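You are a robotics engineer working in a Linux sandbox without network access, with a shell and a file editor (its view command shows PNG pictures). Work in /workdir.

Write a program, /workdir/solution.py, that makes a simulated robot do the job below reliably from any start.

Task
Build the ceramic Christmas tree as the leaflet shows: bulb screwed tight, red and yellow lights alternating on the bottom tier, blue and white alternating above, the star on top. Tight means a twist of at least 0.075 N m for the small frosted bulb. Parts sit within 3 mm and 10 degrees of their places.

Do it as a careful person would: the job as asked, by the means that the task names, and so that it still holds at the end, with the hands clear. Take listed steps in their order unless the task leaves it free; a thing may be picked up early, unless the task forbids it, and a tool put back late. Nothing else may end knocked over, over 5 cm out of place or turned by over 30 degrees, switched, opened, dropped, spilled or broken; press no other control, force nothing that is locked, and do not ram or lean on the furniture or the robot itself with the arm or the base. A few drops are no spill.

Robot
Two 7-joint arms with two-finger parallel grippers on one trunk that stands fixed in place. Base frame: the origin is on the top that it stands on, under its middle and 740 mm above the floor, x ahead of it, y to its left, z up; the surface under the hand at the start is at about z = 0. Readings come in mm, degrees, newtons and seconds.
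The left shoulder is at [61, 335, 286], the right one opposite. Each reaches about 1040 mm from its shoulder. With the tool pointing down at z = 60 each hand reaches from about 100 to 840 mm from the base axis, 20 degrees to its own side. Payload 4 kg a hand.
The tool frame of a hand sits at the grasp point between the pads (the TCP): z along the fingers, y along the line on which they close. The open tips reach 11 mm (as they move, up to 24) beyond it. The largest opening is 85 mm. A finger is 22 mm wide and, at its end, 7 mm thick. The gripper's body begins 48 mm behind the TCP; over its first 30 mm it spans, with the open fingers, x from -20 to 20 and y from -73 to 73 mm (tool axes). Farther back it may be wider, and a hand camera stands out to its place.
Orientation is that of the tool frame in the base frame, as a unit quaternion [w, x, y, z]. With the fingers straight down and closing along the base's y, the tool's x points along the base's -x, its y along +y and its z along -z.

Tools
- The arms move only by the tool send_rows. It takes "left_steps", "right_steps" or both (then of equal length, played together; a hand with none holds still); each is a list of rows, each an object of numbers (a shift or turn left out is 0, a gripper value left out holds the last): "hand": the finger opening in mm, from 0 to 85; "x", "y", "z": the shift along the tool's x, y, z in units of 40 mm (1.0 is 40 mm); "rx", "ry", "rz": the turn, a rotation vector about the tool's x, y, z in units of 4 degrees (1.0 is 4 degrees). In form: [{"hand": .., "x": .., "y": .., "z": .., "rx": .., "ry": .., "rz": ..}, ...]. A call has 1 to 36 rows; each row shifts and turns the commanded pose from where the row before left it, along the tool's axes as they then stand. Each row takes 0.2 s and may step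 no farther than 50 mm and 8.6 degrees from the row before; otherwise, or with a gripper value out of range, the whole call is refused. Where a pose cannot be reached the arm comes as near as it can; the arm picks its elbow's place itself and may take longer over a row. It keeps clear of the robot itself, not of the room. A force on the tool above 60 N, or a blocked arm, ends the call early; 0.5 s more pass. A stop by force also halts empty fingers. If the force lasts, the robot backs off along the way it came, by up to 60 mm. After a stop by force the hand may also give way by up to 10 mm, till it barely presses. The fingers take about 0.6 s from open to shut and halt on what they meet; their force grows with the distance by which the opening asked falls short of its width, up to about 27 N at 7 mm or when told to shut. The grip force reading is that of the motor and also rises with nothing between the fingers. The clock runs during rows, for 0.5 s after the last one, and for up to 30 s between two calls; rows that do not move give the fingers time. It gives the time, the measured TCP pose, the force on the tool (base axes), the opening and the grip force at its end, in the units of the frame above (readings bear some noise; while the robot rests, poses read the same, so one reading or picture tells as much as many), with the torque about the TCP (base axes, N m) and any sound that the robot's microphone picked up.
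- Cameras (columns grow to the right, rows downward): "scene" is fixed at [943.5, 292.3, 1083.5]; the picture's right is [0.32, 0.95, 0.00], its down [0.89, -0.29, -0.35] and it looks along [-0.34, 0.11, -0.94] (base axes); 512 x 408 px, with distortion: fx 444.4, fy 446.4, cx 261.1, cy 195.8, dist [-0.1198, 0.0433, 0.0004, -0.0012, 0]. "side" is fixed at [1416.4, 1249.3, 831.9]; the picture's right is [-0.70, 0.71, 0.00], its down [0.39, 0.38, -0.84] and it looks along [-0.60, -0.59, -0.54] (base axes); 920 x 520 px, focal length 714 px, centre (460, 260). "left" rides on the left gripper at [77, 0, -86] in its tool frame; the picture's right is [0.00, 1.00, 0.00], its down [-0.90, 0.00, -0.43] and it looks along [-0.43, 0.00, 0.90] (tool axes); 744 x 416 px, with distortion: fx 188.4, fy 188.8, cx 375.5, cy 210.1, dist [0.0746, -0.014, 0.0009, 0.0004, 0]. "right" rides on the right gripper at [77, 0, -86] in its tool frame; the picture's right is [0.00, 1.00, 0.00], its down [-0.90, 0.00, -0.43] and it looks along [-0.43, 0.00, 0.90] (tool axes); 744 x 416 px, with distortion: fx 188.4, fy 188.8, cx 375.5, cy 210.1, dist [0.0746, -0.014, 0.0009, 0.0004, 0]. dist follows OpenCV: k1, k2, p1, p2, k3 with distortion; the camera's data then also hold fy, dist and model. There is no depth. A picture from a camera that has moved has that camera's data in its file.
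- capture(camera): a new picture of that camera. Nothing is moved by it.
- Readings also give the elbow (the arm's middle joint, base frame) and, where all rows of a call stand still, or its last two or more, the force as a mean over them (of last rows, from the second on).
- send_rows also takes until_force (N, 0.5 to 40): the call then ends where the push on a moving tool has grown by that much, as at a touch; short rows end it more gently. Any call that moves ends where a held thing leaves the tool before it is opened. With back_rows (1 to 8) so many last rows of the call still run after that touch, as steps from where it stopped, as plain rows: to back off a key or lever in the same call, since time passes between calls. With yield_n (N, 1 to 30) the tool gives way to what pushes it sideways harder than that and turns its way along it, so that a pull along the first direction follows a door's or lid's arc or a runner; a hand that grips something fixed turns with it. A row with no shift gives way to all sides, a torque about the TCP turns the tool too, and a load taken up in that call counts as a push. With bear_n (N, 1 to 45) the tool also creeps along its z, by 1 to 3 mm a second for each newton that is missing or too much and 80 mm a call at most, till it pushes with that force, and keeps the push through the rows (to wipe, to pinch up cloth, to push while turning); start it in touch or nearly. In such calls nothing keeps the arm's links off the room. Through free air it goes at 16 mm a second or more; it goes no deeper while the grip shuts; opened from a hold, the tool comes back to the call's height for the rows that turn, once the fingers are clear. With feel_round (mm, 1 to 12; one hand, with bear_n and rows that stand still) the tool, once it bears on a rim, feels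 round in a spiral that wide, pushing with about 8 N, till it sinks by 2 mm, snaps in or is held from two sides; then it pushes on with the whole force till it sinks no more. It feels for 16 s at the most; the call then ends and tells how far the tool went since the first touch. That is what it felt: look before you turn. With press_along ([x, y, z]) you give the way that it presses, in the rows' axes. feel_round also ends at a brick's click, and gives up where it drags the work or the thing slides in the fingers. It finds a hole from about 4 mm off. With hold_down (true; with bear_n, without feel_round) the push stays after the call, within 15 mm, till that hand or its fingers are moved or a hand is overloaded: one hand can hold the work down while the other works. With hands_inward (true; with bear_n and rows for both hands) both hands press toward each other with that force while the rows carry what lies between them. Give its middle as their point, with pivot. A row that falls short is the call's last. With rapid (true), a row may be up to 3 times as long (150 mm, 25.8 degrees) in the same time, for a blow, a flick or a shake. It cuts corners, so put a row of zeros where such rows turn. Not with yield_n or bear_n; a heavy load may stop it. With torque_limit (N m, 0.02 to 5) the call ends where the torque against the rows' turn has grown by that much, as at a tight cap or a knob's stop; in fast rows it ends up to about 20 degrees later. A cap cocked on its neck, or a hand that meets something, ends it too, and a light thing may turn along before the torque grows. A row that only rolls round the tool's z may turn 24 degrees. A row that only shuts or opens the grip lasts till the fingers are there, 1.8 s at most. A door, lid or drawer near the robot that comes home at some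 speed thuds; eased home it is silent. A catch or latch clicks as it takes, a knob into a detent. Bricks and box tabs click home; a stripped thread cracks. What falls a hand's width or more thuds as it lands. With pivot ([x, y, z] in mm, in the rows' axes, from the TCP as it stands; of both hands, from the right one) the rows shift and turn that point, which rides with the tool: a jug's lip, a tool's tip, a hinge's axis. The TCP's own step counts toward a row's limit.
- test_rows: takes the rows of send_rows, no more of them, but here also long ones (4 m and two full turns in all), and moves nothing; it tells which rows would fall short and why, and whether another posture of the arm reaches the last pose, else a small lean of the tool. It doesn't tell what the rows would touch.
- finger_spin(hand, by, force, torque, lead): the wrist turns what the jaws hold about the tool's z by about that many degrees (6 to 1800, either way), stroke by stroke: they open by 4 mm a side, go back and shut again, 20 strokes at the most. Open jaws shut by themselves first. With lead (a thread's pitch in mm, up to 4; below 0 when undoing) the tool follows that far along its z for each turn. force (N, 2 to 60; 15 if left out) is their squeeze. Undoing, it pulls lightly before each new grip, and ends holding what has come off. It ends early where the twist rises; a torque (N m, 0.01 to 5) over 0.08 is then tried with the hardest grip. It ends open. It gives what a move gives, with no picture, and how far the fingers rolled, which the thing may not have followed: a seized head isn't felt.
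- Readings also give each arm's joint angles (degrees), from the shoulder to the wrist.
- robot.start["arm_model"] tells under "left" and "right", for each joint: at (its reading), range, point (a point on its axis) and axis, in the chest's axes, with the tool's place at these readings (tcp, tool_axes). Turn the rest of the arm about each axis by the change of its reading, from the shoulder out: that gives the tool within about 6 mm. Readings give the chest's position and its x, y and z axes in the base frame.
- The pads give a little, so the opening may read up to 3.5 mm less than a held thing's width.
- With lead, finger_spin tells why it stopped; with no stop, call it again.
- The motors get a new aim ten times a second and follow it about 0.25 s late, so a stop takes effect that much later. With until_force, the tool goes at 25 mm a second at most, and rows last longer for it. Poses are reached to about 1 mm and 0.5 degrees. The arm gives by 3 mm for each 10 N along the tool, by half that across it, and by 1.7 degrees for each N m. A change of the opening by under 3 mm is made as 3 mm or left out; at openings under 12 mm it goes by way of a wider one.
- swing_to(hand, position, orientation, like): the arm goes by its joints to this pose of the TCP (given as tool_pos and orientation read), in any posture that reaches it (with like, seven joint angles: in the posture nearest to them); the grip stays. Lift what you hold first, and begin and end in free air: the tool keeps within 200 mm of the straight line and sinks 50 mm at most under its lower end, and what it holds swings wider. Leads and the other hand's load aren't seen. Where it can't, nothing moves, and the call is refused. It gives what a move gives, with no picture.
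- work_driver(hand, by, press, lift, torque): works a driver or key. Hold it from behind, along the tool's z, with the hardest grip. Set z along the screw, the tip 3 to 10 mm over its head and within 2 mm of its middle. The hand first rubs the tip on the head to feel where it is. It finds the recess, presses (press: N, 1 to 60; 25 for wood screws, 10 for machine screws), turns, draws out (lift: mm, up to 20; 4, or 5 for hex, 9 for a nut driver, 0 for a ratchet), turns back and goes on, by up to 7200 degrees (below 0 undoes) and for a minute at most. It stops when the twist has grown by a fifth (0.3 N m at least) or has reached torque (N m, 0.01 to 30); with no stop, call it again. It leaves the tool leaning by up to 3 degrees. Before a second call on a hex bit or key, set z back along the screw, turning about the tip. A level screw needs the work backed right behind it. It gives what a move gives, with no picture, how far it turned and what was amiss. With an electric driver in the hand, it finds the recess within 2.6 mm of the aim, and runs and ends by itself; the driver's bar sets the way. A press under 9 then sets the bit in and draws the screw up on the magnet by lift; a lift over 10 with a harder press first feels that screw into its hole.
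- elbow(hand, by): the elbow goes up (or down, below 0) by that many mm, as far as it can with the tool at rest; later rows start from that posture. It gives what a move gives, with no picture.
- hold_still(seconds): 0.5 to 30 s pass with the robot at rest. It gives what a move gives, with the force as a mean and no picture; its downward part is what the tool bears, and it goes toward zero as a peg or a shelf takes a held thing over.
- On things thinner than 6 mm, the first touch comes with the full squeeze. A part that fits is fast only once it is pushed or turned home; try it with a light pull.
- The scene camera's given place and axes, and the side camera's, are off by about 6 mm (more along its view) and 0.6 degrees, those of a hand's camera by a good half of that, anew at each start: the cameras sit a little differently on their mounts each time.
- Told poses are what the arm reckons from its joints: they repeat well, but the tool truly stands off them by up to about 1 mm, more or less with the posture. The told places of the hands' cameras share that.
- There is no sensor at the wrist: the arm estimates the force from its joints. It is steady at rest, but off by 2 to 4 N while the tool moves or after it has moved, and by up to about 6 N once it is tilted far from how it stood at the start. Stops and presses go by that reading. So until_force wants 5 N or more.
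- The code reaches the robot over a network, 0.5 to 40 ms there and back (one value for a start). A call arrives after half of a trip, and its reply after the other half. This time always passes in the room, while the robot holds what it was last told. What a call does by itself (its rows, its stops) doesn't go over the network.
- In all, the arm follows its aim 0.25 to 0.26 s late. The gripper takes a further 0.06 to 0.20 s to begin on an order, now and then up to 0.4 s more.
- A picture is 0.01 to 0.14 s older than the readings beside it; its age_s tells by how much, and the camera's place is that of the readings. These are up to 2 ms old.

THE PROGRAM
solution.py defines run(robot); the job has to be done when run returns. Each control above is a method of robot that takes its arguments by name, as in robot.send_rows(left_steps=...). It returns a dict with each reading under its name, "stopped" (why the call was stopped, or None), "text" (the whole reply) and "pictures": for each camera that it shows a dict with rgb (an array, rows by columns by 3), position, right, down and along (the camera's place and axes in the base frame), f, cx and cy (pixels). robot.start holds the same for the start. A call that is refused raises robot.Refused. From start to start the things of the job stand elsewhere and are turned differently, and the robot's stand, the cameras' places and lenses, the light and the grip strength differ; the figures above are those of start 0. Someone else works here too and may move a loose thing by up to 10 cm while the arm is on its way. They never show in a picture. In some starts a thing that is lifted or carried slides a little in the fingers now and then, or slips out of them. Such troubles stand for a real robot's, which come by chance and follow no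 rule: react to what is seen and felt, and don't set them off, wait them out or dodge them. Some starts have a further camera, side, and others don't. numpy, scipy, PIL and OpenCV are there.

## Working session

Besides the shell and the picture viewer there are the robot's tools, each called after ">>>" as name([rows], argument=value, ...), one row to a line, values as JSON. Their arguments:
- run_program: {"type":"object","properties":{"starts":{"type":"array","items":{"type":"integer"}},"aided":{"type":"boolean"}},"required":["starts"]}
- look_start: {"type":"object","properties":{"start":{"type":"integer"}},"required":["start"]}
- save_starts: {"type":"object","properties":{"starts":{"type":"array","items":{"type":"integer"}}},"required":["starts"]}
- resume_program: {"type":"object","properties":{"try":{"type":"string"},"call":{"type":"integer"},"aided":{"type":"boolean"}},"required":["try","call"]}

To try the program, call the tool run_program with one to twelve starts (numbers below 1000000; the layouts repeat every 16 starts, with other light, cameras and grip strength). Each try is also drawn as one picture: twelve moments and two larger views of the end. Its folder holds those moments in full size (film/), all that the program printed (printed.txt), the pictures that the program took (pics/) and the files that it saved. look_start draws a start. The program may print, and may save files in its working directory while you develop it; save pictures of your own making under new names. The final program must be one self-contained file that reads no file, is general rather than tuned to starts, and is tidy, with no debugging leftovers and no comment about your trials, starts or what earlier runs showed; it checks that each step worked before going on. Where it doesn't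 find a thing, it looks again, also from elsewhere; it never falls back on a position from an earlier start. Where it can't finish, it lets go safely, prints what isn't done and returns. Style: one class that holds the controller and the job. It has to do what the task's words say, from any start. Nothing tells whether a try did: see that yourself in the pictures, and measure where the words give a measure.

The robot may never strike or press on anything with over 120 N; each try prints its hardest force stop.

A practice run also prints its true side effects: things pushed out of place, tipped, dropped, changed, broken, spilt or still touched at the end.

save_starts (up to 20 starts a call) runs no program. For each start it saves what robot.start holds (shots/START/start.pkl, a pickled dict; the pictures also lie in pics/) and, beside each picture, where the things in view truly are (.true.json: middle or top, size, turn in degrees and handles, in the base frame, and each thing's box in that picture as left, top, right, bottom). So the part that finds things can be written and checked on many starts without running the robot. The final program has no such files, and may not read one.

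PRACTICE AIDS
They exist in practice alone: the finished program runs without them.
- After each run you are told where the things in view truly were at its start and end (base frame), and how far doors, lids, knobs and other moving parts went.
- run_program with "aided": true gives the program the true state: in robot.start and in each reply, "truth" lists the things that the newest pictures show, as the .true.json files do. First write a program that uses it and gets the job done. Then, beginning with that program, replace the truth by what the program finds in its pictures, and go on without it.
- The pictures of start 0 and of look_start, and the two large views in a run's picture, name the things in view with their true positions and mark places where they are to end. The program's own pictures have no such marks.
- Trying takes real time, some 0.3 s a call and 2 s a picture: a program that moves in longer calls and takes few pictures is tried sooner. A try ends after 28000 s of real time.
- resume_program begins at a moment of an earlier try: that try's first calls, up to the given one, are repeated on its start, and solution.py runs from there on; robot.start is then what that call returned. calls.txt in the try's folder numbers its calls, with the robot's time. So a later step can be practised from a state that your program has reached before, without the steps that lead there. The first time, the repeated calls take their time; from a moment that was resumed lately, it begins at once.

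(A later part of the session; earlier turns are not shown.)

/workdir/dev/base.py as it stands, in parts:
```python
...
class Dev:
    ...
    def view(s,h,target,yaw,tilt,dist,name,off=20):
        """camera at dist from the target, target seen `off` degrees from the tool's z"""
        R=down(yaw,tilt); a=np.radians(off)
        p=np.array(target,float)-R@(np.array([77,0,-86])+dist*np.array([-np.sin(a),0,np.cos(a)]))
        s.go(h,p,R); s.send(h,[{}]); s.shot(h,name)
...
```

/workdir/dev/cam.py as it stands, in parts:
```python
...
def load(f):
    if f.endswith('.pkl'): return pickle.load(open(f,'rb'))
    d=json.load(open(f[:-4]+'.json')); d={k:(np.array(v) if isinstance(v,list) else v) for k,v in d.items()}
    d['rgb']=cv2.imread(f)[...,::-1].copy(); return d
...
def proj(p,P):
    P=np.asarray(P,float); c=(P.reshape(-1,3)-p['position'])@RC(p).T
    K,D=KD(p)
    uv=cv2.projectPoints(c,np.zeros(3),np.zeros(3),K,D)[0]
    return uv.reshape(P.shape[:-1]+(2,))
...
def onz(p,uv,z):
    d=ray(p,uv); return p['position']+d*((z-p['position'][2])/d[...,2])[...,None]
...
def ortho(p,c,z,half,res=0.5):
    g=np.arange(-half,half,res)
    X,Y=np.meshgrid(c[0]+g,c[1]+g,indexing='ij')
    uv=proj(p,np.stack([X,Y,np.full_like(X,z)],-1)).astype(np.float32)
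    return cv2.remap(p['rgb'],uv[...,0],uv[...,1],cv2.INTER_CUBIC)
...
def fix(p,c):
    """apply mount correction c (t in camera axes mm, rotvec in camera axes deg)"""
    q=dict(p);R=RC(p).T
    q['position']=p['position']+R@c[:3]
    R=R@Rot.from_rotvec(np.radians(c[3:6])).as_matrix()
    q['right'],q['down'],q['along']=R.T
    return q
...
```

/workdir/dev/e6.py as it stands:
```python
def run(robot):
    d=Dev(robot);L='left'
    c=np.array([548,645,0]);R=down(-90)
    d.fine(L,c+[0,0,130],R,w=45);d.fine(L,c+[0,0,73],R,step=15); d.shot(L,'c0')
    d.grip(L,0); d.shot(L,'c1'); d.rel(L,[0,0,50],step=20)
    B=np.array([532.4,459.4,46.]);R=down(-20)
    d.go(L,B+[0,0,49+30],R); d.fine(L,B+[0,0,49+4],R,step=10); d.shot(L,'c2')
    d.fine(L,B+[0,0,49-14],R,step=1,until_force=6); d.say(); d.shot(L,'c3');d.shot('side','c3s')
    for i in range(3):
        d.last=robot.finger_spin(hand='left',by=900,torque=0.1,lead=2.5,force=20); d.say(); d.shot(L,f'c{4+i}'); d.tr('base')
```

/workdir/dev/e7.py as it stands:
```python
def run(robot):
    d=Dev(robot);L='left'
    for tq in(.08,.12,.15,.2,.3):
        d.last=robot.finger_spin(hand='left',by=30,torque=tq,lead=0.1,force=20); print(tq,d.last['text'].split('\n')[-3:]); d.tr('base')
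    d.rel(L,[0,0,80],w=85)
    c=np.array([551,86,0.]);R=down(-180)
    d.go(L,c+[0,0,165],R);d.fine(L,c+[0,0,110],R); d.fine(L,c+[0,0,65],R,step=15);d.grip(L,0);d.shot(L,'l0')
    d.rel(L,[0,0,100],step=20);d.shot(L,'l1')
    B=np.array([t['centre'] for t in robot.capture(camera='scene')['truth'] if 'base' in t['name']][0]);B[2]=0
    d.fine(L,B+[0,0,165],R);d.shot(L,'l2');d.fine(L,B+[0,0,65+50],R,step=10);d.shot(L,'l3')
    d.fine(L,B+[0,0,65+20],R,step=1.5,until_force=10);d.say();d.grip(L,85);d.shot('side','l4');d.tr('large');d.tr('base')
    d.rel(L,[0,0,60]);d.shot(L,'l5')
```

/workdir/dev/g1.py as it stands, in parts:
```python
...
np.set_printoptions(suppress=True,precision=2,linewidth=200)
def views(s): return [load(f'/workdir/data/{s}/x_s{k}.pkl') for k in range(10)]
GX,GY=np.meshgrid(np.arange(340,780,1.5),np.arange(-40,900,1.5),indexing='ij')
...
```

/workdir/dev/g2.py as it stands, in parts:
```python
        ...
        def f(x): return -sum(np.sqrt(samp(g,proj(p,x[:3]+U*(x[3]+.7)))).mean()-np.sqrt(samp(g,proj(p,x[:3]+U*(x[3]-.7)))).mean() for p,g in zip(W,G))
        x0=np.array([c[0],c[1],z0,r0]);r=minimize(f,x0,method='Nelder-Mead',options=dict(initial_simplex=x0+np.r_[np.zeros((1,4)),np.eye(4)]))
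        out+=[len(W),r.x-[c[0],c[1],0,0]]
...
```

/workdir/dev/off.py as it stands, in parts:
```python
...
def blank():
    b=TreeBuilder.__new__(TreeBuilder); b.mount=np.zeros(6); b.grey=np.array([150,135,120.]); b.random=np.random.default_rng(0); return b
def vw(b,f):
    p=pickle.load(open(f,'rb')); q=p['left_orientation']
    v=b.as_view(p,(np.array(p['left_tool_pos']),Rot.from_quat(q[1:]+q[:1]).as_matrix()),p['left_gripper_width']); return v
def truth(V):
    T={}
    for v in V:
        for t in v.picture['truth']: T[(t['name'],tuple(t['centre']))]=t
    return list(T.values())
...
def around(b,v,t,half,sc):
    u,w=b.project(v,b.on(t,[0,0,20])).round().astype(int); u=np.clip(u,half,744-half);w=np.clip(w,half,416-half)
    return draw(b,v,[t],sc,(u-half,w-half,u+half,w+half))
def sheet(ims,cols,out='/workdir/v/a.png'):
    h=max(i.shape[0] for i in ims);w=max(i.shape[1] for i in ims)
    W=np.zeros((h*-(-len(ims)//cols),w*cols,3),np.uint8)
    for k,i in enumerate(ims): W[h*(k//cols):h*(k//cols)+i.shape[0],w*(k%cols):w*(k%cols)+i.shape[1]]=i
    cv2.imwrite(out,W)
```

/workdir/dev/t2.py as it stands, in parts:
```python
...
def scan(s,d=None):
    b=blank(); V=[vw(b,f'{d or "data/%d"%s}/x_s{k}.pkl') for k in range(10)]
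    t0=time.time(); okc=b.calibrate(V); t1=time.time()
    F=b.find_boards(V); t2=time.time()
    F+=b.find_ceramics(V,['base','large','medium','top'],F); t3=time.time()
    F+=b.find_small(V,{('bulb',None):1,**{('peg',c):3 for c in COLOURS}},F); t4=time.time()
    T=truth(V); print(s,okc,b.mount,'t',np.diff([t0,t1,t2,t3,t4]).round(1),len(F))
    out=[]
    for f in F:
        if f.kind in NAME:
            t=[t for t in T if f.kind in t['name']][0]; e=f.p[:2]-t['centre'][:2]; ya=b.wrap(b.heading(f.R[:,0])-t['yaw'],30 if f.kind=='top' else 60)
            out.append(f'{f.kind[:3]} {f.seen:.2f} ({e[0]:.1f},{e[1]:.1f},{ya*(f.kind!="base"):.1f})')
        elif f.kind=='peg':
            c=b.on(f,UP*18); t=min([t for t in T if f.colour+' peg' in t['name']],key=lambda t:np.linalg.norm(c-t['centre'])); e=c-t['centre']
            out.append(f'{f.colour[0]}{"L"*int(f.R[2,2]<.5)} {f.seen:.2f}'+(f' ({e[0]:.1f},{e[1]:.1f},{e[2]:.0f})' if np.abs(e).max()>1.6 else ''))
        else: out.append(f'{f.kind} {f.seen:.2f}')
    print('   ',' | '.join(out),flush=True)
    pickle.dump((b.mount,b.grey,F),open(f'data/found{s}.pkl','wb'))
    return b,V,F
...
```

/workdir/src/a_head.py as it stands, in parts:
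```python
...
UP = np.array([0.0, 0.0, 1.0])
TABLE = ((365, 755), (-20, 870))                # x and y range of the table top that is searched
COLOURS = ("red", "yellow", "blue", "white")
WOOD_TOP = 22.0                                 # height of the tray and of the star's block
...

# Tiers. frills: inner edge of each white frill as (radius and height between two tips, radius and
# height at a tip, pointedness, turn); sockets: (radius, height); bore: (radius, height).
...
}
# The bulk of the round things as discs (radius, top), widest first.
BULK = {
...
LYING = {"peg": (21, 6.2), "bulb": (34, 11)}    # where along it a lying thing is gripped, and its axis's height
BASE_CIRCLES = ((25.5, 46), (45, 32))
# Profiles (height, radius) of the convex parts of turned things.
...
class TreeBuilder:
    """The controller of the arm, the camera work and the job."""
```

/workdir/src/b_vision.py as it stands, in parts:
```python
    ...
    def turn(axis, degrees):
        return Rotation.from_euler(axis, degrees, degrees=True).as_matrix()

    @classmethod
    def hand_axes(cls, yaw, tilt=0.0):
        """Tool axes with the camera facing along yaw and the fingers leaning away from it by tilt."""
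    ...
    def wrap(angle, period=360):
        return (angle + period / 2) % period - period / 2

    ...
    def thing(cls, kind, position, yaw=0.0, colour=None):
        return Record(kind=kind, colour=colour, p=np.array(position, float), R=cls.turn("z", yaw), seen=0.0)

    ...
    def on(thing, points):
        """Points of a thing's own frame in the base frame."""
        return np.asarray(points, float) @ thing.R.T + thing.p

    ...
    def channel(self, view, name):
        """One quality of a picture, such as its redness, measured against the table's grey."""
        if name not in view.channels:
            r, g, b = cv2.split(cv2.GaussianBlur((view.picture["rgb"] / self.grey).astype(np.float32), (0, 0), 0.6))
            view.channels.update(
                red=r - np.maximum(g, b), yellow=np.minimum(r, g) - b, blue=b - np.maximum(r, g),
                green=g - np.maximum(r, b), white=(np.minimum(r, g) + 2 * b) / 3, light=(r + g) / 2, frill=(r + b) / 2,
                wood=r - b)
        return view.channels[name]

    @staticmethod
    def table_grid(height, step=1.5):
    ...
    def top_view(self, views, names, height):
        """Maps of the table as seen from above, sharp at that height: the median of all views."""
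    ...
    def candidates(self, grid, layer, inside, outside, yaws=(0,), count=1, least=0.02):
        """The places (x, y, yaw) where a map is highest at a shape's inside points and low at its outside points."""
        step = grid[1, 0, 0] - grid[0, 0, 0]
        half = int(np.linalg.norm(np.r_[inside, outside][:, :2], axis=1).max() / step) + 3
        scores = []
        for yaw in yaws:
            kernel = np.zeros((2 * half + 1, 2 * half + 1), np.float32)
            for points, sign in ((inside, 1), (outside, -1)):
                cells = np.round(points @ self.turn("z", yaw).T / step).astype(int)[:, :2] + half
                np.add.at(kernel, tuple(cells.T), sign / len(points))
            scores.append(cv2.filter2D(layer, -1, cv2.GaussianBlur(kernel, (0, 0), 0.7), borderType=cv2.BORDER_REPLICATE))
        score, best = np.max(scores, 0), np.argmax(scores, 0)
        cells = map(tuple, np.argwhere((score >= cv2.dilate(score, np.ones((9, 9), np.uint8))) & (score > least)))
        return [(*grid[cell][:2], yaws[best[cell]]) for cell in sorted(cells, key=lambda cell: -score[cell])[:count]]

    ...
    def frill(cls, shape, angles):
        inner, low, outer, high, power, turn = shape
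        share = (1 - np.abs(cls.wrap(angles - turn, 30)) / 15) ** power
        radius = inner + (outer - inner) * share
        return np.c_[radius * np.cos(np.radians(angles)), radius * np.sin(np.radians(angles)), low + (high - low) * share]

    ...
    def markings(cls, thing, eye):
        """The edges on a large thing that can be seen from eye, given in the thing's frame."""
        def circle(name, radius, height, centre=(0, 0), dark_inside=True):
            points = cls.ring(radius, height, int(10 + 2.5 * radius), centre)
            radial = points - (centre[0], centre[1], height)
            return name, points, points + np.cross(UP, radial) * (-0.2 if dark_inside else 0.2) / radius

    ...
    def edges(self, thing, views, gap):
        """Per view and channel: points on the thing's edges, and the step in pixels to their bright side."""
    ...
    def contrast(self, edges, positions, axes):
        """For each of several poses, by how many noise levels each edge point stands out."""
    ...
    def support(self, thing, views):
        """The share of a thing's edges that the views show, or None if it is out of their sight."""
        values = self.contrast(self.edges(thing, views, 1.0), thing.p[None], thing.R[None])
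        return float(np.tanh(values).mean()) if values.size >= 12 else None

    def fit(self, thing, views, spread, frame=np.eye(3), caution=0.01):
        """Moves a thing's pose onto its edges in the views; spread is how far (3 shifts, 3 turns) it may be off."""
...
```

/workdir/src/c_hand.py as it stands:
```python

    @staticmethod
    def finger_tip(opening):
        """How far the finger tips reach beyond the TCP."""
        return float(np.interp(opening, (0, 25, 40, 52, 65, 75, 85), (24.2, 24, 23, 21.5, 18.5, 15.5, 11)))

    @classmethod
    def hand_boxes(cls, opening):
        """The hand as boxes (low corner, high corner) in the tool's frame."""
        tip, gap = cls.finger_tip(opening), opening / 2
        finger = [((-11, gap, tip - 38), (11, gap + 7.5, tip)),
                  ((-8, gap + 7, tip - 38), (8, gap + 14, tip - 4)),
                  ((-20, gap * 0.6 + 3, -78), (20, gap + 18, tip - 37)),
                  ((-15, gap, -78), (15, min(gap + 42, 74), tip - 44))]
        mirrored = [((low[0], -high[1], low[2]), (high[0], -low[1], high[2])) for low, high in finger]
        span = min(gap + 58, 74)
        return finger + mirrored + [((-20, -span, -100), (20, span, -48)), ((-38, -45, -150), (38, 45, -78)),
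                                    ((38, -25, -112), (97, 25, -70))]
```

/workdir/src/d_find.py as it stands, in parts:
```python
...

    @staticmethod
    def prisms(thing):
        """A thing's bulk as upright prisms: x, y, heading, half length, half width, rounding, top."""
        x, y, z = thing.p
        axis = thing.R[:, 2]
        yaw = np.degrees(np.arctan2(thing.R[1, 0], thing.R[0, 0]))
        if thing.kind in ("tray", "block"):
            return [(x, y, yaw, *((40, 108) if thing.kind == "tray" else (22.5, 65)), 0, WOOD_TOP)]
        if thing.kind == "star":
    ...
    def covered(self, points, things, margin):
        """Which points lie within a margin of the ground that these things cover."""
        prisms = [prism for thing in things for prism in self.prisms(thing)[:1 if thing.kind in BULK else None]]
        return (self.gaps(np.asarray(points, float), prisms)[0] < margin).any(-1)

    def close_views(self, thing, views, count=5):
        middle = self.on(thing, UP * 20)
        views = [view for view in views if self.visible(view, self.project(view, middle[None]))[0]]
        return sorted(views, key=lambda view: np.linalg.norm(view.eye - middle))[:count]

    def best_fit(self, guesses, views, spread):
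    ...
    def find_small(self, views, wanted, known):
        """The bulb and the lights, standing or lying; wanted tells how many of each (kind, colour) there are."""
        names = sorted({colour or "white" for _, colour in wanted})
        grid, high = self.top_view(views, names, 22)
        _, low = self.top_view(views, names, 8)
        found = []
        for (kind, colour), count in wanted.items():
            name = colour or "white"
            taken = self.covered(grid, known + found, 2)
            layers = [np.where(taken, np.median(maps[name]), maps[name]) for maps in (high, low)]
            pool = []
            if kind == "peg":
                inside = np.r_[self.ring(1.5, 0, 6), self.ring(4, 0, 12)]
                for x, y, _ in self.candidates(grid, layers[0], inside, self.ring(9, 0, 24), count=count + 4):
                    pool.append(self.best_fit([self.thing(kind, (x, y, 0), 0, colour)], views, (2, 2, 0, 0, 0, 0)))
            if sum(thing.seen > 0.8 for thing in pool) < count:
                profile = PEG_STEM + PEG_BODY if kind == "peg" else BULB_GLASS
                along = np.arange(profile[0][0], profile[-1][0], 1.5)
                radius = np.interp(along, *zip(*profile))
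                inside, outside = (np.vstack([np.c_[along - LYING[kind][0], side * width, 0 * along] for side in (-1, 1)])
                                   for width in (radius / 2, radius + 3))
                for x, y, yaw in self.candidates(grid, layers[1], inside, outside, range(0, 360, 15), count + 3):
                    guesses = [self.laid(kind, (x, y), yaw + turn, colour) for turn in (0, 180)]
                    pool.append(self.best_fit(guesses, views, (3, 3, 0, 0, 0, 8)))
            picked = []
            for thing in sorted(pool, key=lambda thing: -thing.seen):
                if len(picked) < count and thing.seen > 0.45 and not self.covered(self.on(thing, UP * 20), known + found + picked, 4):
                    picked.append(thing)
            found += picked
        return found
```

```bash
cd /workdir; export OMP_NUM_THREADS=1 OPENBLAS_NUM_THREADS=1; python dev/t2.py 1 2 3 5 6 7 > v/o1 2>&1 & python dev/t2.py 8 10 11 12 13 15 > v/o2; wait; cat > dev/t3.py <<'E'
from off import *
from scipy.optimize import minimize
import copy
D=[]
for s in (0,1,2,3,5,6,7,8,10,11,12,13,15):
    b=blank(); b.mount,b.grey,F=pickle.load(open(f'data/found{s}.pkl','rb'))
    V=[vw(b,f'data/{s}/x_s{k}.pkl') for k in range(10)]; T=truth(V)
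    if s==0: V=[vw(b,f'runs/004_start0/x_{n}{k}.pkl') for n in('large','med','top','base') for k in range(4)]+V
    for kind in('large','medium','top','base'):
        t=[t for t in T if kind in t['name']][0]; th=b.thing(kind,(*t['centre'][:2],0),t['yaw'])
        W=b.close_views(th,V,6 if s==0 else 3)
        for v in W: b.channel(v,'frill'); v.channels={k:v.channels[k] for k in('frill','light','white')}
        D.append((b,th,W))
def score(kind,curves):
    tot=[]
    old=TreeBuilder.markings.__func__
    TreeBuilder.markings=classmethod(lambda cls,t,e:[c for i,c in enumerate(old(cls,t,e)) if i in curves])
    for b,th,W in D:
        if th.kind==kind: tot.append(np.arcsinh(b.contrast(b.edges(th,W,.8),th.p[None],th.R[None])).mean())
    TreeBuilder.markings=classmethod(old)
    return np.mean(tot)
def opt(f,x0,st):
    x0=np.array(x0,float); r=minimize(lambda x:-f(x),x0,method='Nelder-Mead',options=dict(initial_simplex=x0+np.r_[np.zeros((1,len(x0))),np.diag(st)],xatol=.03,fatol=1e-3,maxfev=160)); f(r.x); return r.x,round(-r.fun,2)
for kind in sys.argv[1:]:
  for it in range(2):
    for b,th,W in D:
        if th.kind==kind: b.fit(th,W,(.7,.7,0,0,0,.4*(kind!='base')),caution=.05)
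    if kind=='base':
        for i in(0,1):
            def f(x):
                global BASE_CIRCLES
                c=list(BASE_CIRCLES);c[i]=tuple(x);BASE_CIRCLES=tuple(c);return score(kind,[i+1])
            print(kind,i,opt(f,BASE_CIRCLES[i],[1,1]))
        continue
    T=TIERS[kind]
    for i in(0,1):
        def f(x):
            fr=list(T.frills);fr[i]=(*x,15*i);T.frills=tuple(fr);return score(kind,[i+1])
        print(kind,i,opt(f,T.frills[i][:5],[-1,2,1,-2,.4]))
    def f(x): T.bore=tuple(x);return score(kind,[0])
    print('bore',opt(f,T.bore,[.5,1]))
    if T.sockets:
        def f(x): T.sockets=tuple(x);return score(kind,range(3,9))
        print('sock',opt(f,T.sockets,[.5,1]),flush=True)
E
python dev/t3.py large top > v/o3 2>&1 & python dev/t3.py medium base; wait; cat v/o3
```

```text
medium 0 (array([47.66, 12.01, 56.61, 11.5 ,  1.91]), np.float64(2.11))
medium 1 (array([29.91, 32.55, 34.36, 31.96,  1.79]), np.float64(1.95))
bore (array([11.76, 58.08]), np.float64(2.47))
sock (array([51.04, 20.23]), np.float64(2.48))
medium 0 (array([47.66, 11.98, 56.68, 11.54,  1.93]), np.float64(2.12))
medium 1 (array([29.95, 32.63, 34.38, 31.98,  1.79]), np.float64(1.96))
bore (array([11.74, 58.04]), np.float64(2.49))
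sock (array([51.04, 20.3 ]), np.float64(2.5))
base 0 (array([25.5, 46. ]), np.float64(2.92))
base 1 (array([45., 32.]), np.float64(2.5))
base 0 (array([25.5, 46. ]), np.float64(2.92))
base 1 (array([45., 32.]), np.float64(2.52))
large 0 (array([63.91, 12.32, 76.04, 11.87,  2.02]), np.float64(2.29))
large 1 (array([44.8 , 32.2 , 51.78, 32.17,  1.9 ]), np.float64(2.44))
bore (array([16.63, 61.39]), np.float64(2.62))
sock (array([71.13, 20.64]), np.float64(2.46))
large 0 (array([63.96, 12.25, 76.06, 11.87,  2.01]), np.float64(2.32))
large 1 (array([44.8 , 32.21, 51.8 , 32.13,  1.9 ]), np.float64(2.47))
bore (array([16.63, 61.27]), np.float64(2.65))
sock (array([71.11, 20.53]), np.float64(2.5))
top 0 (array([31.55, 11.71, 36.67, 11.69,  1.84]), np.float64(1.93))
top 1 (array([22.02, 32.14, 24.94, 31.73,  1.69]), np.float64(1.98))
bore (array([ 2.78, 61.74]), np.float64(2.68))
top 0 (array([31.5 , 11.73, 36.71, 11.82,  1.81]), np.float64(1.95))
top 1 (array([22.02, 32.2 , 24.94, 31.84,  1.67]), np.float64(2.0))
bore (array([ 2.81, 61.83]), np.float64(2.69))
```

```bash
cd /workdir; python - <<'E'
s=open('src/a_head.py').read()
a=s.index('# Tiers. frills'); b=s.index('# The bulk of the round')
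s=s[:a]+'''# Tiers. frills: the inner edge of each white frill as (radius between two tips, radius at a tip,
# height, angle of a tip); sockets and bore: (radius, height).
TIERS = {
    "large": Record(frills=((64, 76, 12, 0), (44.8, 51.8, 32, 15)), sockets=(71, 20.5), bore=(16.6, 61)),
    "medium": Record(frills=((47.7, 56.6, 12, 0), (30, 34.4, 32, 15)), sockets=(51, 20.5), bore=(11.7, 58)),
    "top": Record(frills=((31.5, 36.7, 12, 0), (22, 25, 32, 15)), sockets=None, bore=(2.8, 62)),
}
'''+s[b:]
open('src/a_head.py','w').write(s)
s=open('src/b_vision.py').read()
a=s.index('        inner, low, outer'); b=s.index('    @classmethod\n    def sockets')
s=s[:a]+'''        inner, outer, height, tip = shape
        radius = inner + (outer - inner) * (1 - np.abs(cls.wrap(angles - tip, 30)) / 15) ** 1.9
        return np.c_[radius * np.cos(np.radians(angles)), radius * np.sin(np.radians(angles)), np.full(len(angles), height)]

'''+s[b:]
open('src/b_vision.py','w').write(s)
s=open('dev/t3.py').read().replace("global BASE_CIRCLES","import off").replace("c=list(BASE_CIRCLES);c[i]=tuple(x);BASE_CIRCLES=tuple(c)","c=list(off.BASE_CIRCLES);c[i]=tuple(x);off.BASE_CIRCLES=tuple(c)")
open('dev/t3.py','w').write(s)
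E
export OMP_NUM_THREADS=1 OPENBLAS_NUM_THREADS=1; python dev/t3.py base; cat v/o1 v/o2 | grep -v True | tr '|' '\n' | grep -E "^ *(w|top|bulb|bas)" | sort | awk '{printf "%s;",$0}'; cat > dev/t4.py <<'E'
from off import *
ims=[]
for s in (0,4,9,14):
    b=blank(); b.mount,b.grey,F=pickle.load(open(f'data/found{s}.pkl','rb'))
    V=[vw(b,f'data/{s}/x_s{k}.pkl') for k in range(10)]
    g,m=b.top_view(V,['white','green'],22)
    ims.append(cv2.cvtColor(np.clip((m['white']-.5)*220,0,255).astype(np.uint8),8))
    for f in F:
        if f.colour=='white':
            c=(b.on(f,UP*20)[:2]-g[0,0,:2])/1.5; cv2.circle(ims[-1],(int(c[1]),int(c[0])),12,(0,0,255),1)
    if s in(4,14): ims.append(cv2.cvtColor(np.clip(m['green']*800+60,0,255).astype(np.uint8),8))
sheet(ims,3)
E
python dev/t4.py
```

```text
base 0 (array([25.4, 44.5]), np.float64(3.01))
base 1 (array([46.05, 33.05]), np.float64(3.12))
base 0 (array([25.43, 44.39]), np.float64(3.02))
base 1 (array([46.14, 32.74]), np.float64(3.14))
 bas 0.96 (-0.6,0.2,-0.0) ; bas 0.96 (0.0,-0.8,-0.0) ; bas 0.97 (-0.5,0.1,-0.0) ; bas 0.97 (0.1,0.5,0.0) ; bas 0.98 (-0.3,-0.1,0.0) ; bas 0.98 (-0.3,-0.2,-0.0) ; bas 0.98 (-0.6,-1.4,0.0) ; bas 0.99 (-0.0,0.8,-0.0) ; bas 0.99 (0.0,0.3,-0.0) ; bas 0.99 (0.2,0.0,-0.0) ; bas 0.99 (0.4,-0.5,-0.0) ; bas 0.99 (1.1,1.0,-0.0) ; bulb 0.93 ; bulb 0.94 ; bulb 0.98 ; bulb 0.98 ; bulb 0.99 ; bulb 0.99 ; bulb 1.00 ; bulb 1.00 ; bulb 1.00 ; bulb 1.00 ; bulb 1.00 ; bulb 1.00 ; top 0.46 (-1.5,0.7,-8.3) ; top 0.81 (-0.3,-1.0,0.9) ; top 0.82 (-1.2,0.3,-3.0) ; top 0.85 (-1.0,0.5,-2.5) ; top 0.89 (-0.7,-0.6,-0.8) ; top 0.89 (-1.0,-0.7,-0.1) ; top 0.90 (-0.0,-1.1,-0.4) ; top 0.90 (-1.5,-0.5,0.5) ; top 0.92 (-0.1,0.2,-0.1) ; w 0.79; w 0.79; w 0.80; w 0.80 ; w 0.81 ; w 0.81 ; w 0.83 ; w 0.83 ; w 0.83 ; w 0.83 ; w 0.85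 ; w 0.87 ; w 0.87 ; w 0.90 ; w 0.94 ; w 0.94 ; w 0.95 ; w 0.98 ; wL 0.67 (-100.6,54.1,-12); wL 0.73 (-100.5,58.1,-12); wL 0.73 (-62.1,-70.6,-12) ; wL 0.74 (-74.0,68.2,-12) ; wL 0.75 (-322.4,2.6,-12); wL 0.75 (-87.2,-63.3,-12) ; wL 0.76 (-100.6,27.1,-12) ; wL 0.76 (-63.6,208.3,-12); wL 0.78 (-201.9,-8.4,-12); wL 0.78 (-43.6,238.0,-12); wL 0.79 (-44.3,-64.3,-12) ; wL 0.80 (-74.2,136.9,-12); wL 0.81 (-180.6,-106.4,-12) ; wL 0.81 (-75.3,-156.4,-12) ; wL 0.83 (-177.2,36.7,-12); wL 0.83 (-61.5,79.3,-12); wL 0.84 (-80.0,-112.0,-12) ; wL 0.97 ;
```

View /workdir/v/a.png

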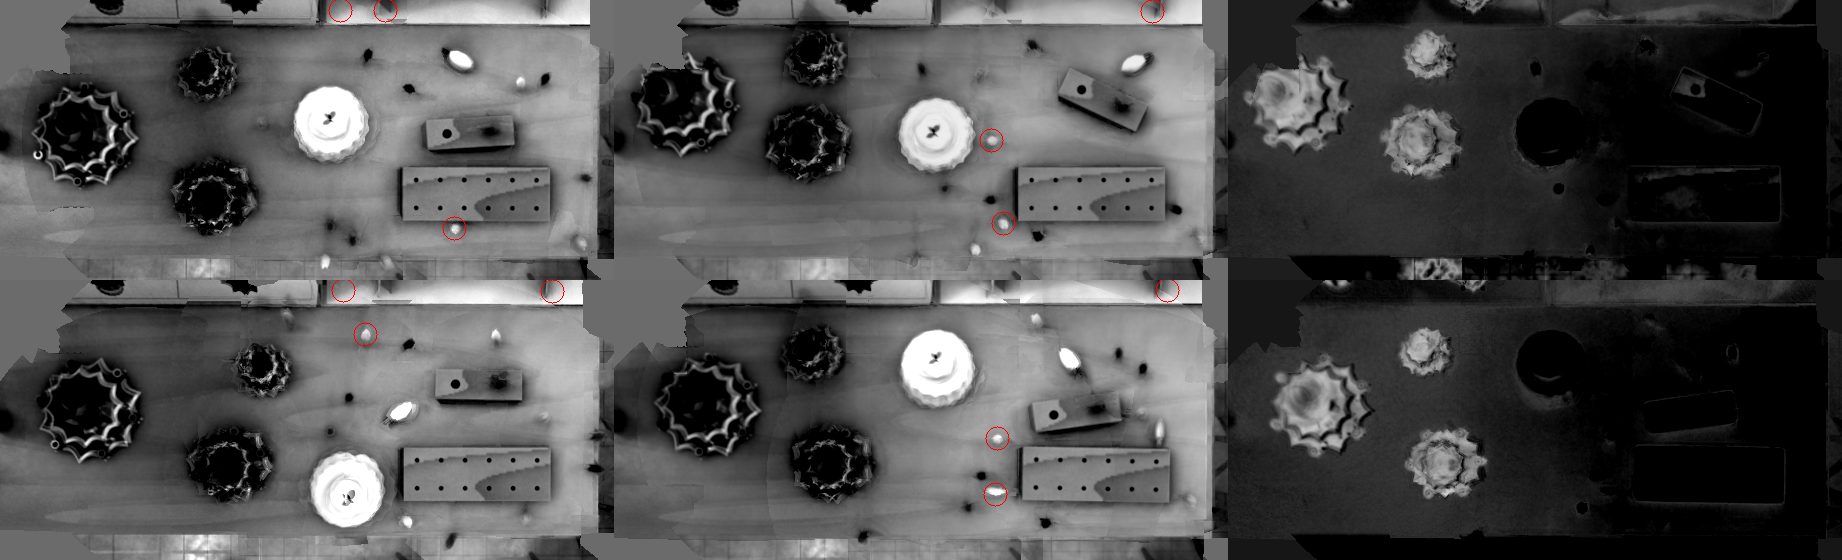

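```bash
cd /workdir; python - <<'E'
s=open('src/a_head.py').read()
s=s.replace("TABLE = ((365, 755), (-20, 870))","TABLE = ((380, 755), (-20, 870))")
s=s.replace("BASE_CIRCLES = ((25.5, 46), (45, 32))","BASE_CIRCLES = ((25.4, 44.5), (46.1, 32.7))")
open('src/a_head.py','w').write(s)
s=open('src/b_vision.py').read()
s=s.replace('''                wood=r - b)
''','''                wood=r - b)
            white = view.channels["white"]
            view.channels["pale"] = white - cv2.medianBlur(np.clip(white * 128, 0, 255).astype(np.uint8), 45) / np.float32(128)
''')
s=s.replace('''        score, best = np.max(scores, 0), np.argmax(scores, 0)
''','''        score, best = np.max(scores, 0) * self.over_table(grid), np.argmax(scores, 0)
''')
s=s.replace('''    @staticmethod
    def table_grid(''','''    @staticmethod
    def over_table(points, margin=0):
        (x0, x1), (y0, y1) = TABLE
        x, y = points[..., 0], points[..., 1]
        return (x > x0 + margin) & (x < x1 - margin) & (y > y0 + margin) & (y < y1 - margin)

    @staticmethod
    def table_grid(''')
open('src/b_vision.py','w').write(s)
s=open('src/d_find.py').read()
s=s.replace('''        names = sorted({colour or "white" for _, colour in wanted})''','''        names = ["red", "yellow", "blue", "pale"]''')
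s=s.replace('''name = colour or "white"''','''name = colour if colour in names else "pale"''')
s=s.replace('''np.where(taken, np.median(maps[name]), maps[name]) for''','''np.where(taken, 0, np.maximum(maps[name], -0.05)) for''')
s=s.replace('''                if len(picked) < count and thing.seen > 0.45 and not self.covered(self.on(thing, UP * 20), known + found + picked, 4):
''','''                middle = self.on(thing, UP * 20)
                if (len(picked) < count and thing.seen > 0.45 and self.over_table(middle)
                        and not self.covered(middle, known + found + picked, 4)):
''')
open('src/d_find.py','w').write(s)
s=open('dev/t2.py').read()
s=s.replace("    print('   ',' | '.join(out),flush=True)","    print('   ',' | '.join(o for o in out if not(o[0] in 'rybl' and len(o)<8 and float(o[-4:])>.85)),flush=True)").replace("np.abs(e).max()>1.6","np.abs(e).max()>2")
open('dev/t2.py','w').write(s)
E
export OMP_NUM_THREADS=1 OPENBLAS_NUM_THREADS=1; python dev/t2.py 0 1 2 3 4 5 6 7 > v/o1 2>&1 & python dev/t2.py 8 9 10 11 12 13 14 15 > v/o2; wait; cat v/o1 v/o2 | grep -v True | sed 's/tray 1.00 | block 0.9. | star 0.9. |//; s/bas 0.9[^|]*|//; s/lar 0.9[^|]*|//'
```

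```text
       med 0.93 (-0.4,-1.1,0.1) | top 0.89 (-0.4,-1.0,-0.5) | bulb 0.99 | w 0.78 | w 0.78 | w 0.76
       med 0.96 (-0.3,-0.4,0.3) | bulb 1.00 | w 0.83 | w 0.83 | wL 0.56 (48.3,-316.8,-12)
     bas 1.00 (-0.0,0.7,-0.0) |  med 0.94 (-0.2,0.0,-0.1) | top 0.79 (-0.4,1.1,-3.2) | bulb 1.00 | w 0.83 | w 0.81 | w 0.79
    block 0.98 | star 0.98 |   med 0.95 (-0.5,-0.5,-0.7) | top 0.93 (-1.3,-0.5,0.1) | bulb 1.00 | r 0.95 (18.6,115.1,0) | r 0.94 (-93.9,-42.7,0) | y 0.48 (20.9,18.0,0) | w 0.95 | w 0.94 | wL 0.67 (9.9,7.5,-12)
       med 0.96 (0.6,1.1,-0.5) | top 0.67 (0.6,2.0,-5.3) | bulb 0.99 | w 0.91 | w 0.89 | w 0.67
     bas 1.00 (0.3,-0.7,-0.0) |  med 0.91 (0.3,-0.3,0.4) | top 0.87 (-0.1,-0.6,0.5) | bulb 0.98 | r 0.98 (31.4,103.5,0) | w 0.70 | wL 0.66 (270.0,72.3,-12) | wL 0.60 (85.3,-165.4,-12)
       med 0.94 (0.2,0.2,-0.2) | top 0.94 (0.2,0.4,-0.2) | bulb 0.99 | w 0.98 | w 0.79 | w 0.72
       med 0.94 (0.1,-1.3,0.3) | top 0.91 (-0.4,-0.7,-0.9) | bulb 1.00 | r 0.96 (43.9,144.7,0) | w 0.80 | w 0.70 | wL 0.58 (71.0,228.8,-12)
       med 0.96 (0.4,-0.8,0.1) | top 0.91 (0.2,-1.0,-0.4) | bulb 1.00 | w 0.90 | w 0.83 | w 0.79
       med 0.92 (0.8,-0.6,0.1) | top 0.91 (0.6,0.1,-0.5) | bulb 1.00 | wL 0.82 (45.1,-314.7,-12) | w 0.76 | w 0.71
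       med 0.96 (-1.0,0.1,0.2) | top 0.92 (-0.9,0.4,0.1) | bulb 0.93 | w 0.68 | w 0.64 | w 0.62
     bas 1.00 (0.1,0.1,-0.0) |  med 0.93 (-0.1,-0.3,0.1) | top 0.85 (-0.7,0.4,-2.9) | bulb 1.00 | w 0.85 | w 0.81 | w 0.80
     bas 1.00 (0.1,-0.2,-0.0) |  med 0.95 (0.1,0.9,0.1) | top 0.92 (-0.6,0.8,-0.3) | bulb 0.94 | w 0.87 | w 0.79 | w 0.77
       med 0.95 (-0.3,-0.0,-0.2) | top 0.92 (-0.7,-0.4,-0.3) | bulb 1.00 | wL 0.97 | w 0.77 | w 0.60
     bas 1.00 (-0.6,0.1,0.0) |  med 0.93 (-1.1,0.5,-0.2) | top 0.85 (-0.9,-0.2,-3.8) | bulb 0.99 | wL 0.99 | w 0.89 | w 0.68
     bas 1.00 (1.2,0.9,-0.0) |  med 0.94 (0.7,0.2,-0.0) | bulb 0.98 | w 0.94 | w 0.87 | wL 0.68 (84.3,-155.5,-12)
```

```bash
cd /workdir; cat > dev/t4.py <<'E'
from off import *
import json
ims=[]
for s in map(int,sys.argv[1:]):
    b=blank(); b.mount,b.grey,F=pickle.load(open(f'data/found{s}.pkl','rb'))
    V=[vw(b,f) for f in sorted(glob.glob(f'data/{s}/x_s*.pkl'))]
    g,m=b.top_view(V,['pale','red'],22)
    im=cv2.cvtColor(np.clip(m['pale']*400+100,0,255).astype(np.uint8),8); im[...,2]=np.maximum(im[...,2],np.clip(m['red']*400,0,255))
    for f in F:
        if f.kind=='peg':
            c=(b.on(f,UP*20)[:2]-g[0,0,:2])/1.5; cv2.circle(im,(int(c[1]),int(c[0])),12,dict(white=(255,255,255),red=(0,0,255),blue=(255,0,0),yellow=(0,255,255))[f.colour],1)
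    for t in json.load(open(f'shots/{s}/pics/000_scene.true.json'))['things']:
        if 'white peg' in t['name'] or 'red' in t['name']:
            c=(np.array(t['centre'][:2])-g[0,0,:2])/1.5; cv2.circle(im,(int(c[1]),int(c[0])),16,(0,255,0),1)
    ims.append(im)
sheet(ims,3)
E
python dev/t4.py 1 3 5 7 9 15
```

```text
(no output)
```

View /workdir/v/a.png

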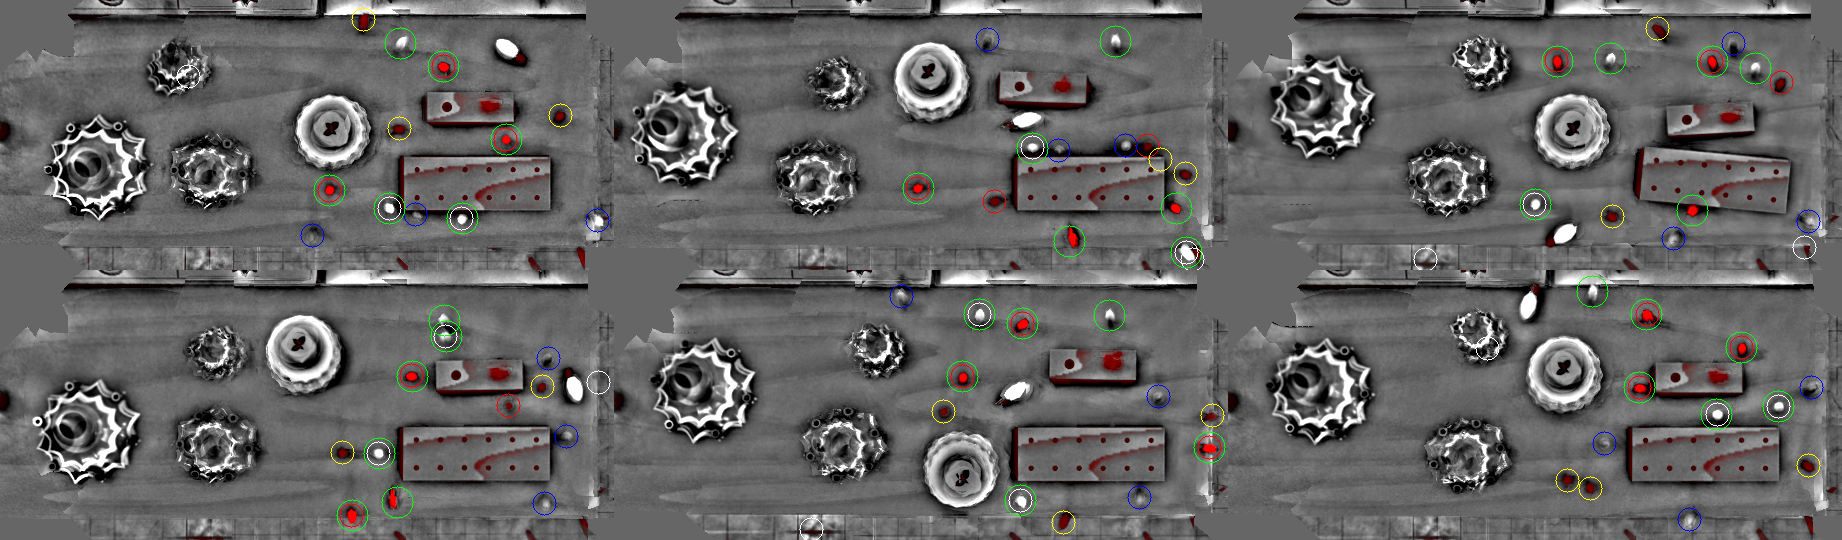

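```bash
cd /workdir; cat > dev/t5.py <<'E'
from off import *
ims=[]
for s,c in ((1,(430,566)),(3,(427,717)),(5,(453,539)),(5,(467,756)),(9,(433,708)),(15,(397,511))):
    b=blank(); b.mount,b.grey,F=pickle.load(open(f'data/found{s}.pkl','rb'))
    V=[vw(b,f) for f in sorted(glob.glob(f'data/{s}/x_s*.pkl'))]
    t=b.thing('peg',(*c,0),0,'white'); W=b.close_views(t,V)
    print(s,[round(b.support(t,[v]) or 0,2) for v in W],[(v.eye-t.p).round() for v in W],b.fit(t,W,(2,2,0,0,0,0)),t.p)
    for v in (W+W)[:5]: ims.append(around(b,v,t,22,4))
sheet(ims,10)
E
python dev/t5.py
```

```text
1 [1.0, 0.99, 0.32, 0.67, 0.46] [array([ 64., -82., 261.]), array([146., -49., 259.]), array([ 54., 197., 260.]), array([ 164., -163.,  260.]), array([ 217., -111.,  261.])] 0.6628602495730082 [429.76 566.15   0.  ]
3 [1.0, 0.77, 0.62, 0.48, 0.23] [array([ 53.,  42., 261.]), array([143.,  42., 260.]), array([173., -57., 261.]), array([222.,  13., 261.]), array([ 221., -257.,  261.])] 0.6295551120946892 [426.11 716.85   0.  ]
5 [1.0, 1.0, 0.62, 0.42, 0.04] [array([ 42., -62., 254.]), array([116., -25., 253.]), array([ 148., -134.,  252.]), array([192., -78., 254.]), array([ 31., 217., 253.])] 0.5987202662271488 [452.62 538.77   0.  ]
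5 [1.0, 0.89, 0.61, 0.32, -0.09] [array([ 17.,   0., 253.]), array([102.,  -1., 254.]), array([133., -91., 254.]), array([178., -26., 253.]), array([ 178., -295.,  254.])] 0.5586981811690708 [465.45 756.15   0.  ]
9 [1.0, 0.4, 0.15, 0.17, -0.02] [array([ 51.,  46., 253.]), array([133.,  47., 253.]), array([173., -43., 253.]), array([211.,  27., 254.]), array([ 212., -243.,  254.])] 0.340422093636037 [432.86 708.35   0.  ]
15 [0.9, 0.62, 0.37, 0.6, 0.31] [array([174.,   7., 258.]), array([ 202., -108.,  255.]), array([250., -53., 258.]), array([ 87., 251., 256.]), array([ 251., -344.,  256.])] 0.5614285025887904 [397.39 511.58   0.  ]
```

View /workdir/v/a.png

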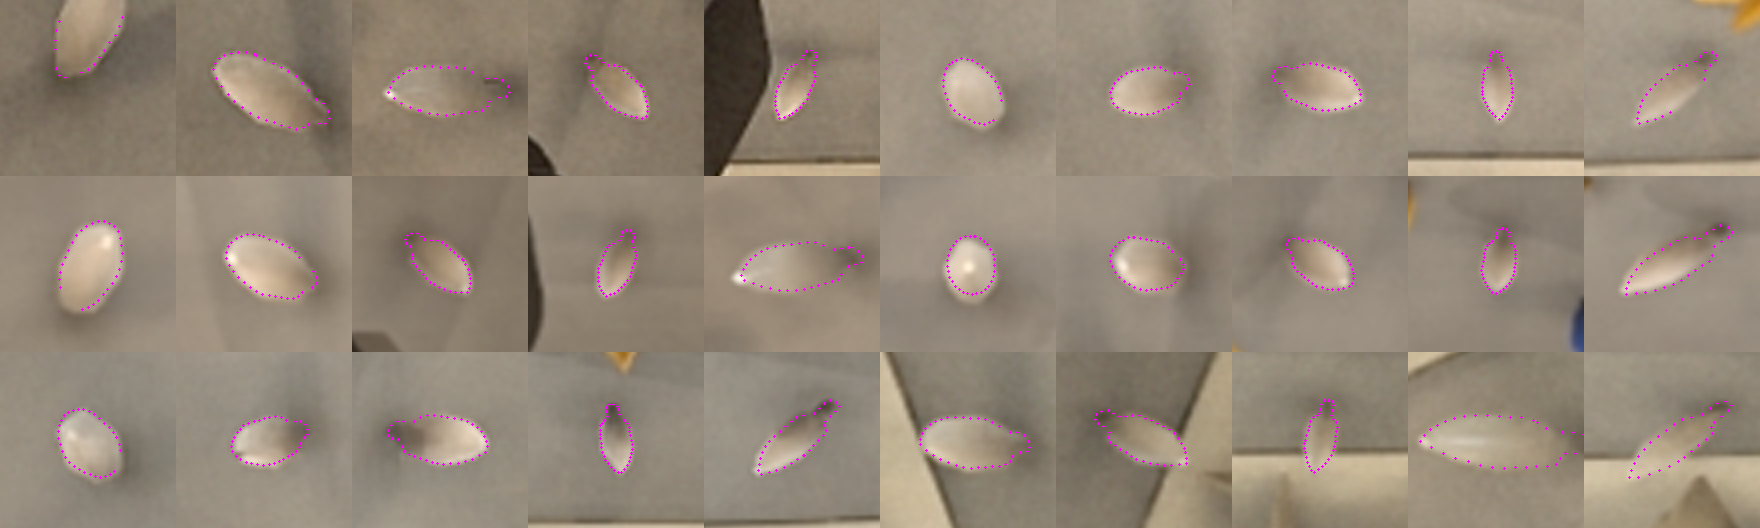

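```bash
cd /workdir; cat >> src/c_hand.py <<'E'

    def posture(self, position, angles):
        """The arm with its elbow up: points along it, its stretch, and its last three joint angles."""
        axes = self.hand_axes(angles)
        wrist = position - WRIST * axes[:, 2]
        line = wrist - self.shoulder
        stretch = np.linalg.norm(line)
        line /= stretch
        across = np.cross(UP, line) / np.hypot(*line[:2])
        along = min((stretch ** 2 + UPPER_ARM ** 2 - FOREARM ** 2) / (2 * stretch), UPPER_ARM)
        elbow = self.shoulder + along * line + np.sqrt(UPPER_ARM ** 2 - along ** 2) * np.cross(line, across)
        forearm = (wrist - elbow) / np.linalg.norm(wrist - elbow)
        hinge = np.cross(forearm, axes[:, 2])

        def between(a, b, axis):
            return np.degrees(np.arctan2(np.cross(a, b) @ axis, a @ b))

        joints = (between(across, hinge, forearm), np.degrees(np.arccos(forearm @ axes[:, 2])),
                  self.wrap(between(hinge, -axes[:, 1], axes[:, 2]) + 8))
        links = np.r_[np.linspace(self.shoulder, elbow, 9)[4:], np.linspace(elbow, wrist, 7)[1:]]
        return links, stretch, joints
E
python - <<'E'
s=open('/workdir/src/b_vision.py').read()
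a=s.index('    @classmethod\n    def hand_axes'); b=s.index('    @staticmethod\n    def heading')
s=s[:a]+'''    @classmethod
    def hand_axes(cls, angles):
        """Tool axes for (yaw, roll, tilt): the camera faces along yaw, and the fingers lean that way by tilt."""
        return cls.turn("ZXY", np.multiply(angles, (1, 1, -1))) * (-1, 1, -1)

'''+s[b:]
open('/workdir/src/b_vision.py','w').write(s)
s=open('/workdir/src/a_head.py').read()
s=s.replace('COLOURS =','UPPER_ARM, FOREARM, WRIST = 420.5, 316.0, 309.0\nCOLOURS =')
open('/workdir/src/a_head.py','w').write(s)
E
cat > dev/t6.py <<'E'
from off import *
import re
b=blank(); b.shoulder=np.array([61,335,286.])
J=pickle.load(open('data/0/x_joints.pkl','rb'))
for k in range(10):
    v=vw(b,f'data/0/x_s{k}.pkl'); ang=Rot.from_matrix(v.tool[1]*(-1,1,-1)).as_euler('ZXY',degrees=True)*(1,1,-1)
    l,st,j=b.posture(v.tool[0],ang); print(ang.round(),round(st),np.round(j),J[k])
import cam
P=[cam.fix(cam.load(f'runs/004_start0/x_large{k}.pkl'),np.array([-.75,.25,-4.43,-.25,-.22,.32])) for k in range(4)]
best=[]
for z in range(70,130,2):
    ims=[cam.ortho(p,(535,-45),z,35,1).astype(float) for p in P[:4] if cam.proj(p,[535,-45,z])[1]<240]
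    best.append((np.std(ims,0).mean().round(1),z))
print(sorted(best)[:3],len(ims))
for p in P[:1]: print(cam.onz(p,np.array([905/1.3,(770-541)/1.3]),sorted(best)[0][1]))
b.mount=np.array([-.75,.25,-4.43,-.25,-.22,.32]); b.grey=pickle.load(open('data/found0.pkl','rb'))[1]
for f,c in(('007_start0/x_b5',(549.9,635,9)),('008_start0/x_c5',(532,460,35)),('008_start0/x_c6',(532,460,35))):
    v=vw(b,f'runs/{f}.pkl'); t=b.thing('bulb',c); 
    if '008' in f: q=b.thing('base',(532,460,0)); b.fit(q,[v],(2,2,0,0,0,0)); t.p[:2]=q.p[:2]
    print(b.fit(t,[v],(0,0,3,0,0,0)),t.p)
E
python dev/t6.py; grep -E "^go" runs/007_start0/printed.txt | cut -c1-200 | sed 's/err.*w [0-9.]* j/j/' | tail -6; grep -i -E "rolled|strokes|stopped" runs/008_start0/printed.txt | cut -c1-900 | tail -4 | grep -o -E "'(fingers rolled|strokes|stopped)[^']*'"; grep -n spin dev/e6.py dev/e7.py | cut -c1-220
```

```text
[-20.  -0.  -0.] 663 [   0.   77. -113.] [-25.6, 54.2, 37.6, 51.2, -29.8, 82.3, -105.9]
[-20.  -0.   0.] 550 [  -0.   62. -138.] [10.0, 38.9, 41.4, 84.6, -26.9, 66.8, -124.0]
[-90.  -0.  -0.] 558 [  0.  62. -99.] [29.9, 36.4, 23.2, 83.0, -15.0, 63.9, -94.2]
[-90.   0.  -0.] 556 [  0.  62. -70.] [1.6, 36.3, 23.9, 82.9, -15.6, 63.7, -65.0]
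[-90.   0.  -0.] 648 [ -0.  74. -47.] [-25.2, 49.6, 23.0, 56.4, -17.9, 76.9, -45.0]
[180.  -0.   0.] 677 [ 0. 80. 46.] [-36.5, 54.0, 4.1, 45.1, -3.0, 81.1, 39.5]
[180.   0.  -0.] 562 [-0. 63. 22.] [-12.7, 36.0, 3.0, 80.8, -2.1, 63.0, 16.0]
[-180.   -0.    0.] 573 [  0.  64. -10.] [18.2, 37.3, 1.7, 78.5, -1.2, 64.5, -16.4]
[90. -0. -0.] 592 [ -0.  66. 113.] [-25.3, 41.9, -18.6, 72.4, 12.9, 67.7, 96.3]
[90. -0. -0.] 700 [ -0.  85. 135.] [-41.3, 60.4, -16.8, 33.2, 14.4, 87.5, 122.5]
[(np.float64(0.0), 96), (np.float64(0.0), 98), (np.float64(0.0), 100)] 0
[552.25 -50.    96.  ]
-0.05056001886661746 [549.9  635.    13.05]
-0.20234003133126457 [532.28 460.87  41.56]
-0.20074919888819912 [532.48 460.66  41.04]
go left [640.  404.7 119.2] j [39.2, 66.5, 53.0, 71.5, 2.3, 63.1, -98.7] elb 449.0 None t 29.8
go left [643.9 408.7 151. ] j [40.1, 65.3, 53.8, 70.8, 3.1, 64.7, -98.4] elb 457.2 None t 35.9
go left [600 560 150] j [-29.7, 45.9, -13.1, 67.9, 10.1, 67.3, 86.5] elb 580.0 None t 41.8
go left [552.7 627.5 123.3] j [-6.1, 50.4, 9.5, 78.3, 37.1, 62.9, 62.1] elb 553.2 None t 43.5
go left [552.9 627.  144.4] j [-6.4, 48.5, 9.0, 77.2, 36.5, 65.6, 64.0] elb 564.0 None t 48.8
go left [549.9 635.2 134. ] j [-29.7, 44.8, 4.5, 71.8, -3.5, 63.7, 34.7] elb 584.0 None t 52.2
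'fingers rolled: 862.0'
'strokes: 7'
'stopped: the twist at the wrist rose to the torque asked for'
'fingers rolled: 2.0'
'strokes: 2'
'stopped: the twist at the wrist rose to the torque asked for'
'fingers rolled: 2.0'
'strokes: 2'
'stopped: the twist at the wrist rose to the torque asked for'
dev/e6.py:10:        d.last=robot.finger_spin(hand='left',by=900,torque=0.1,lead=2.5,force=20); d.say(); d.shot(L,f'c{4+i}'); d.tr('base')
dev/e7.py:4:        d.last=robot.finger_spin(hand='left',by=30,torque=tq,lead=0.1,force=20); print(tq,d.last['text'].split('\n')[-3:]); d.tr('base')
numpy/_core/_methods.py:222: RuntimeWarning: Degrees of freedom <= 0 for slice
  ret = _var(a, axis=axis, dtype=dtype, out=out, ddof=ddof,
numpy/_core/_methods.py:180: RuntimeWarning: invalid value encountered in divide
  arrmean = um.true_divide(arrmean, div, out=arrmean,
numpy/_core/_methods.py:214: RuntimeWarning: invalid value encountered in scalar divide
  ret = ret.dtype.type(ret / rcount)
```

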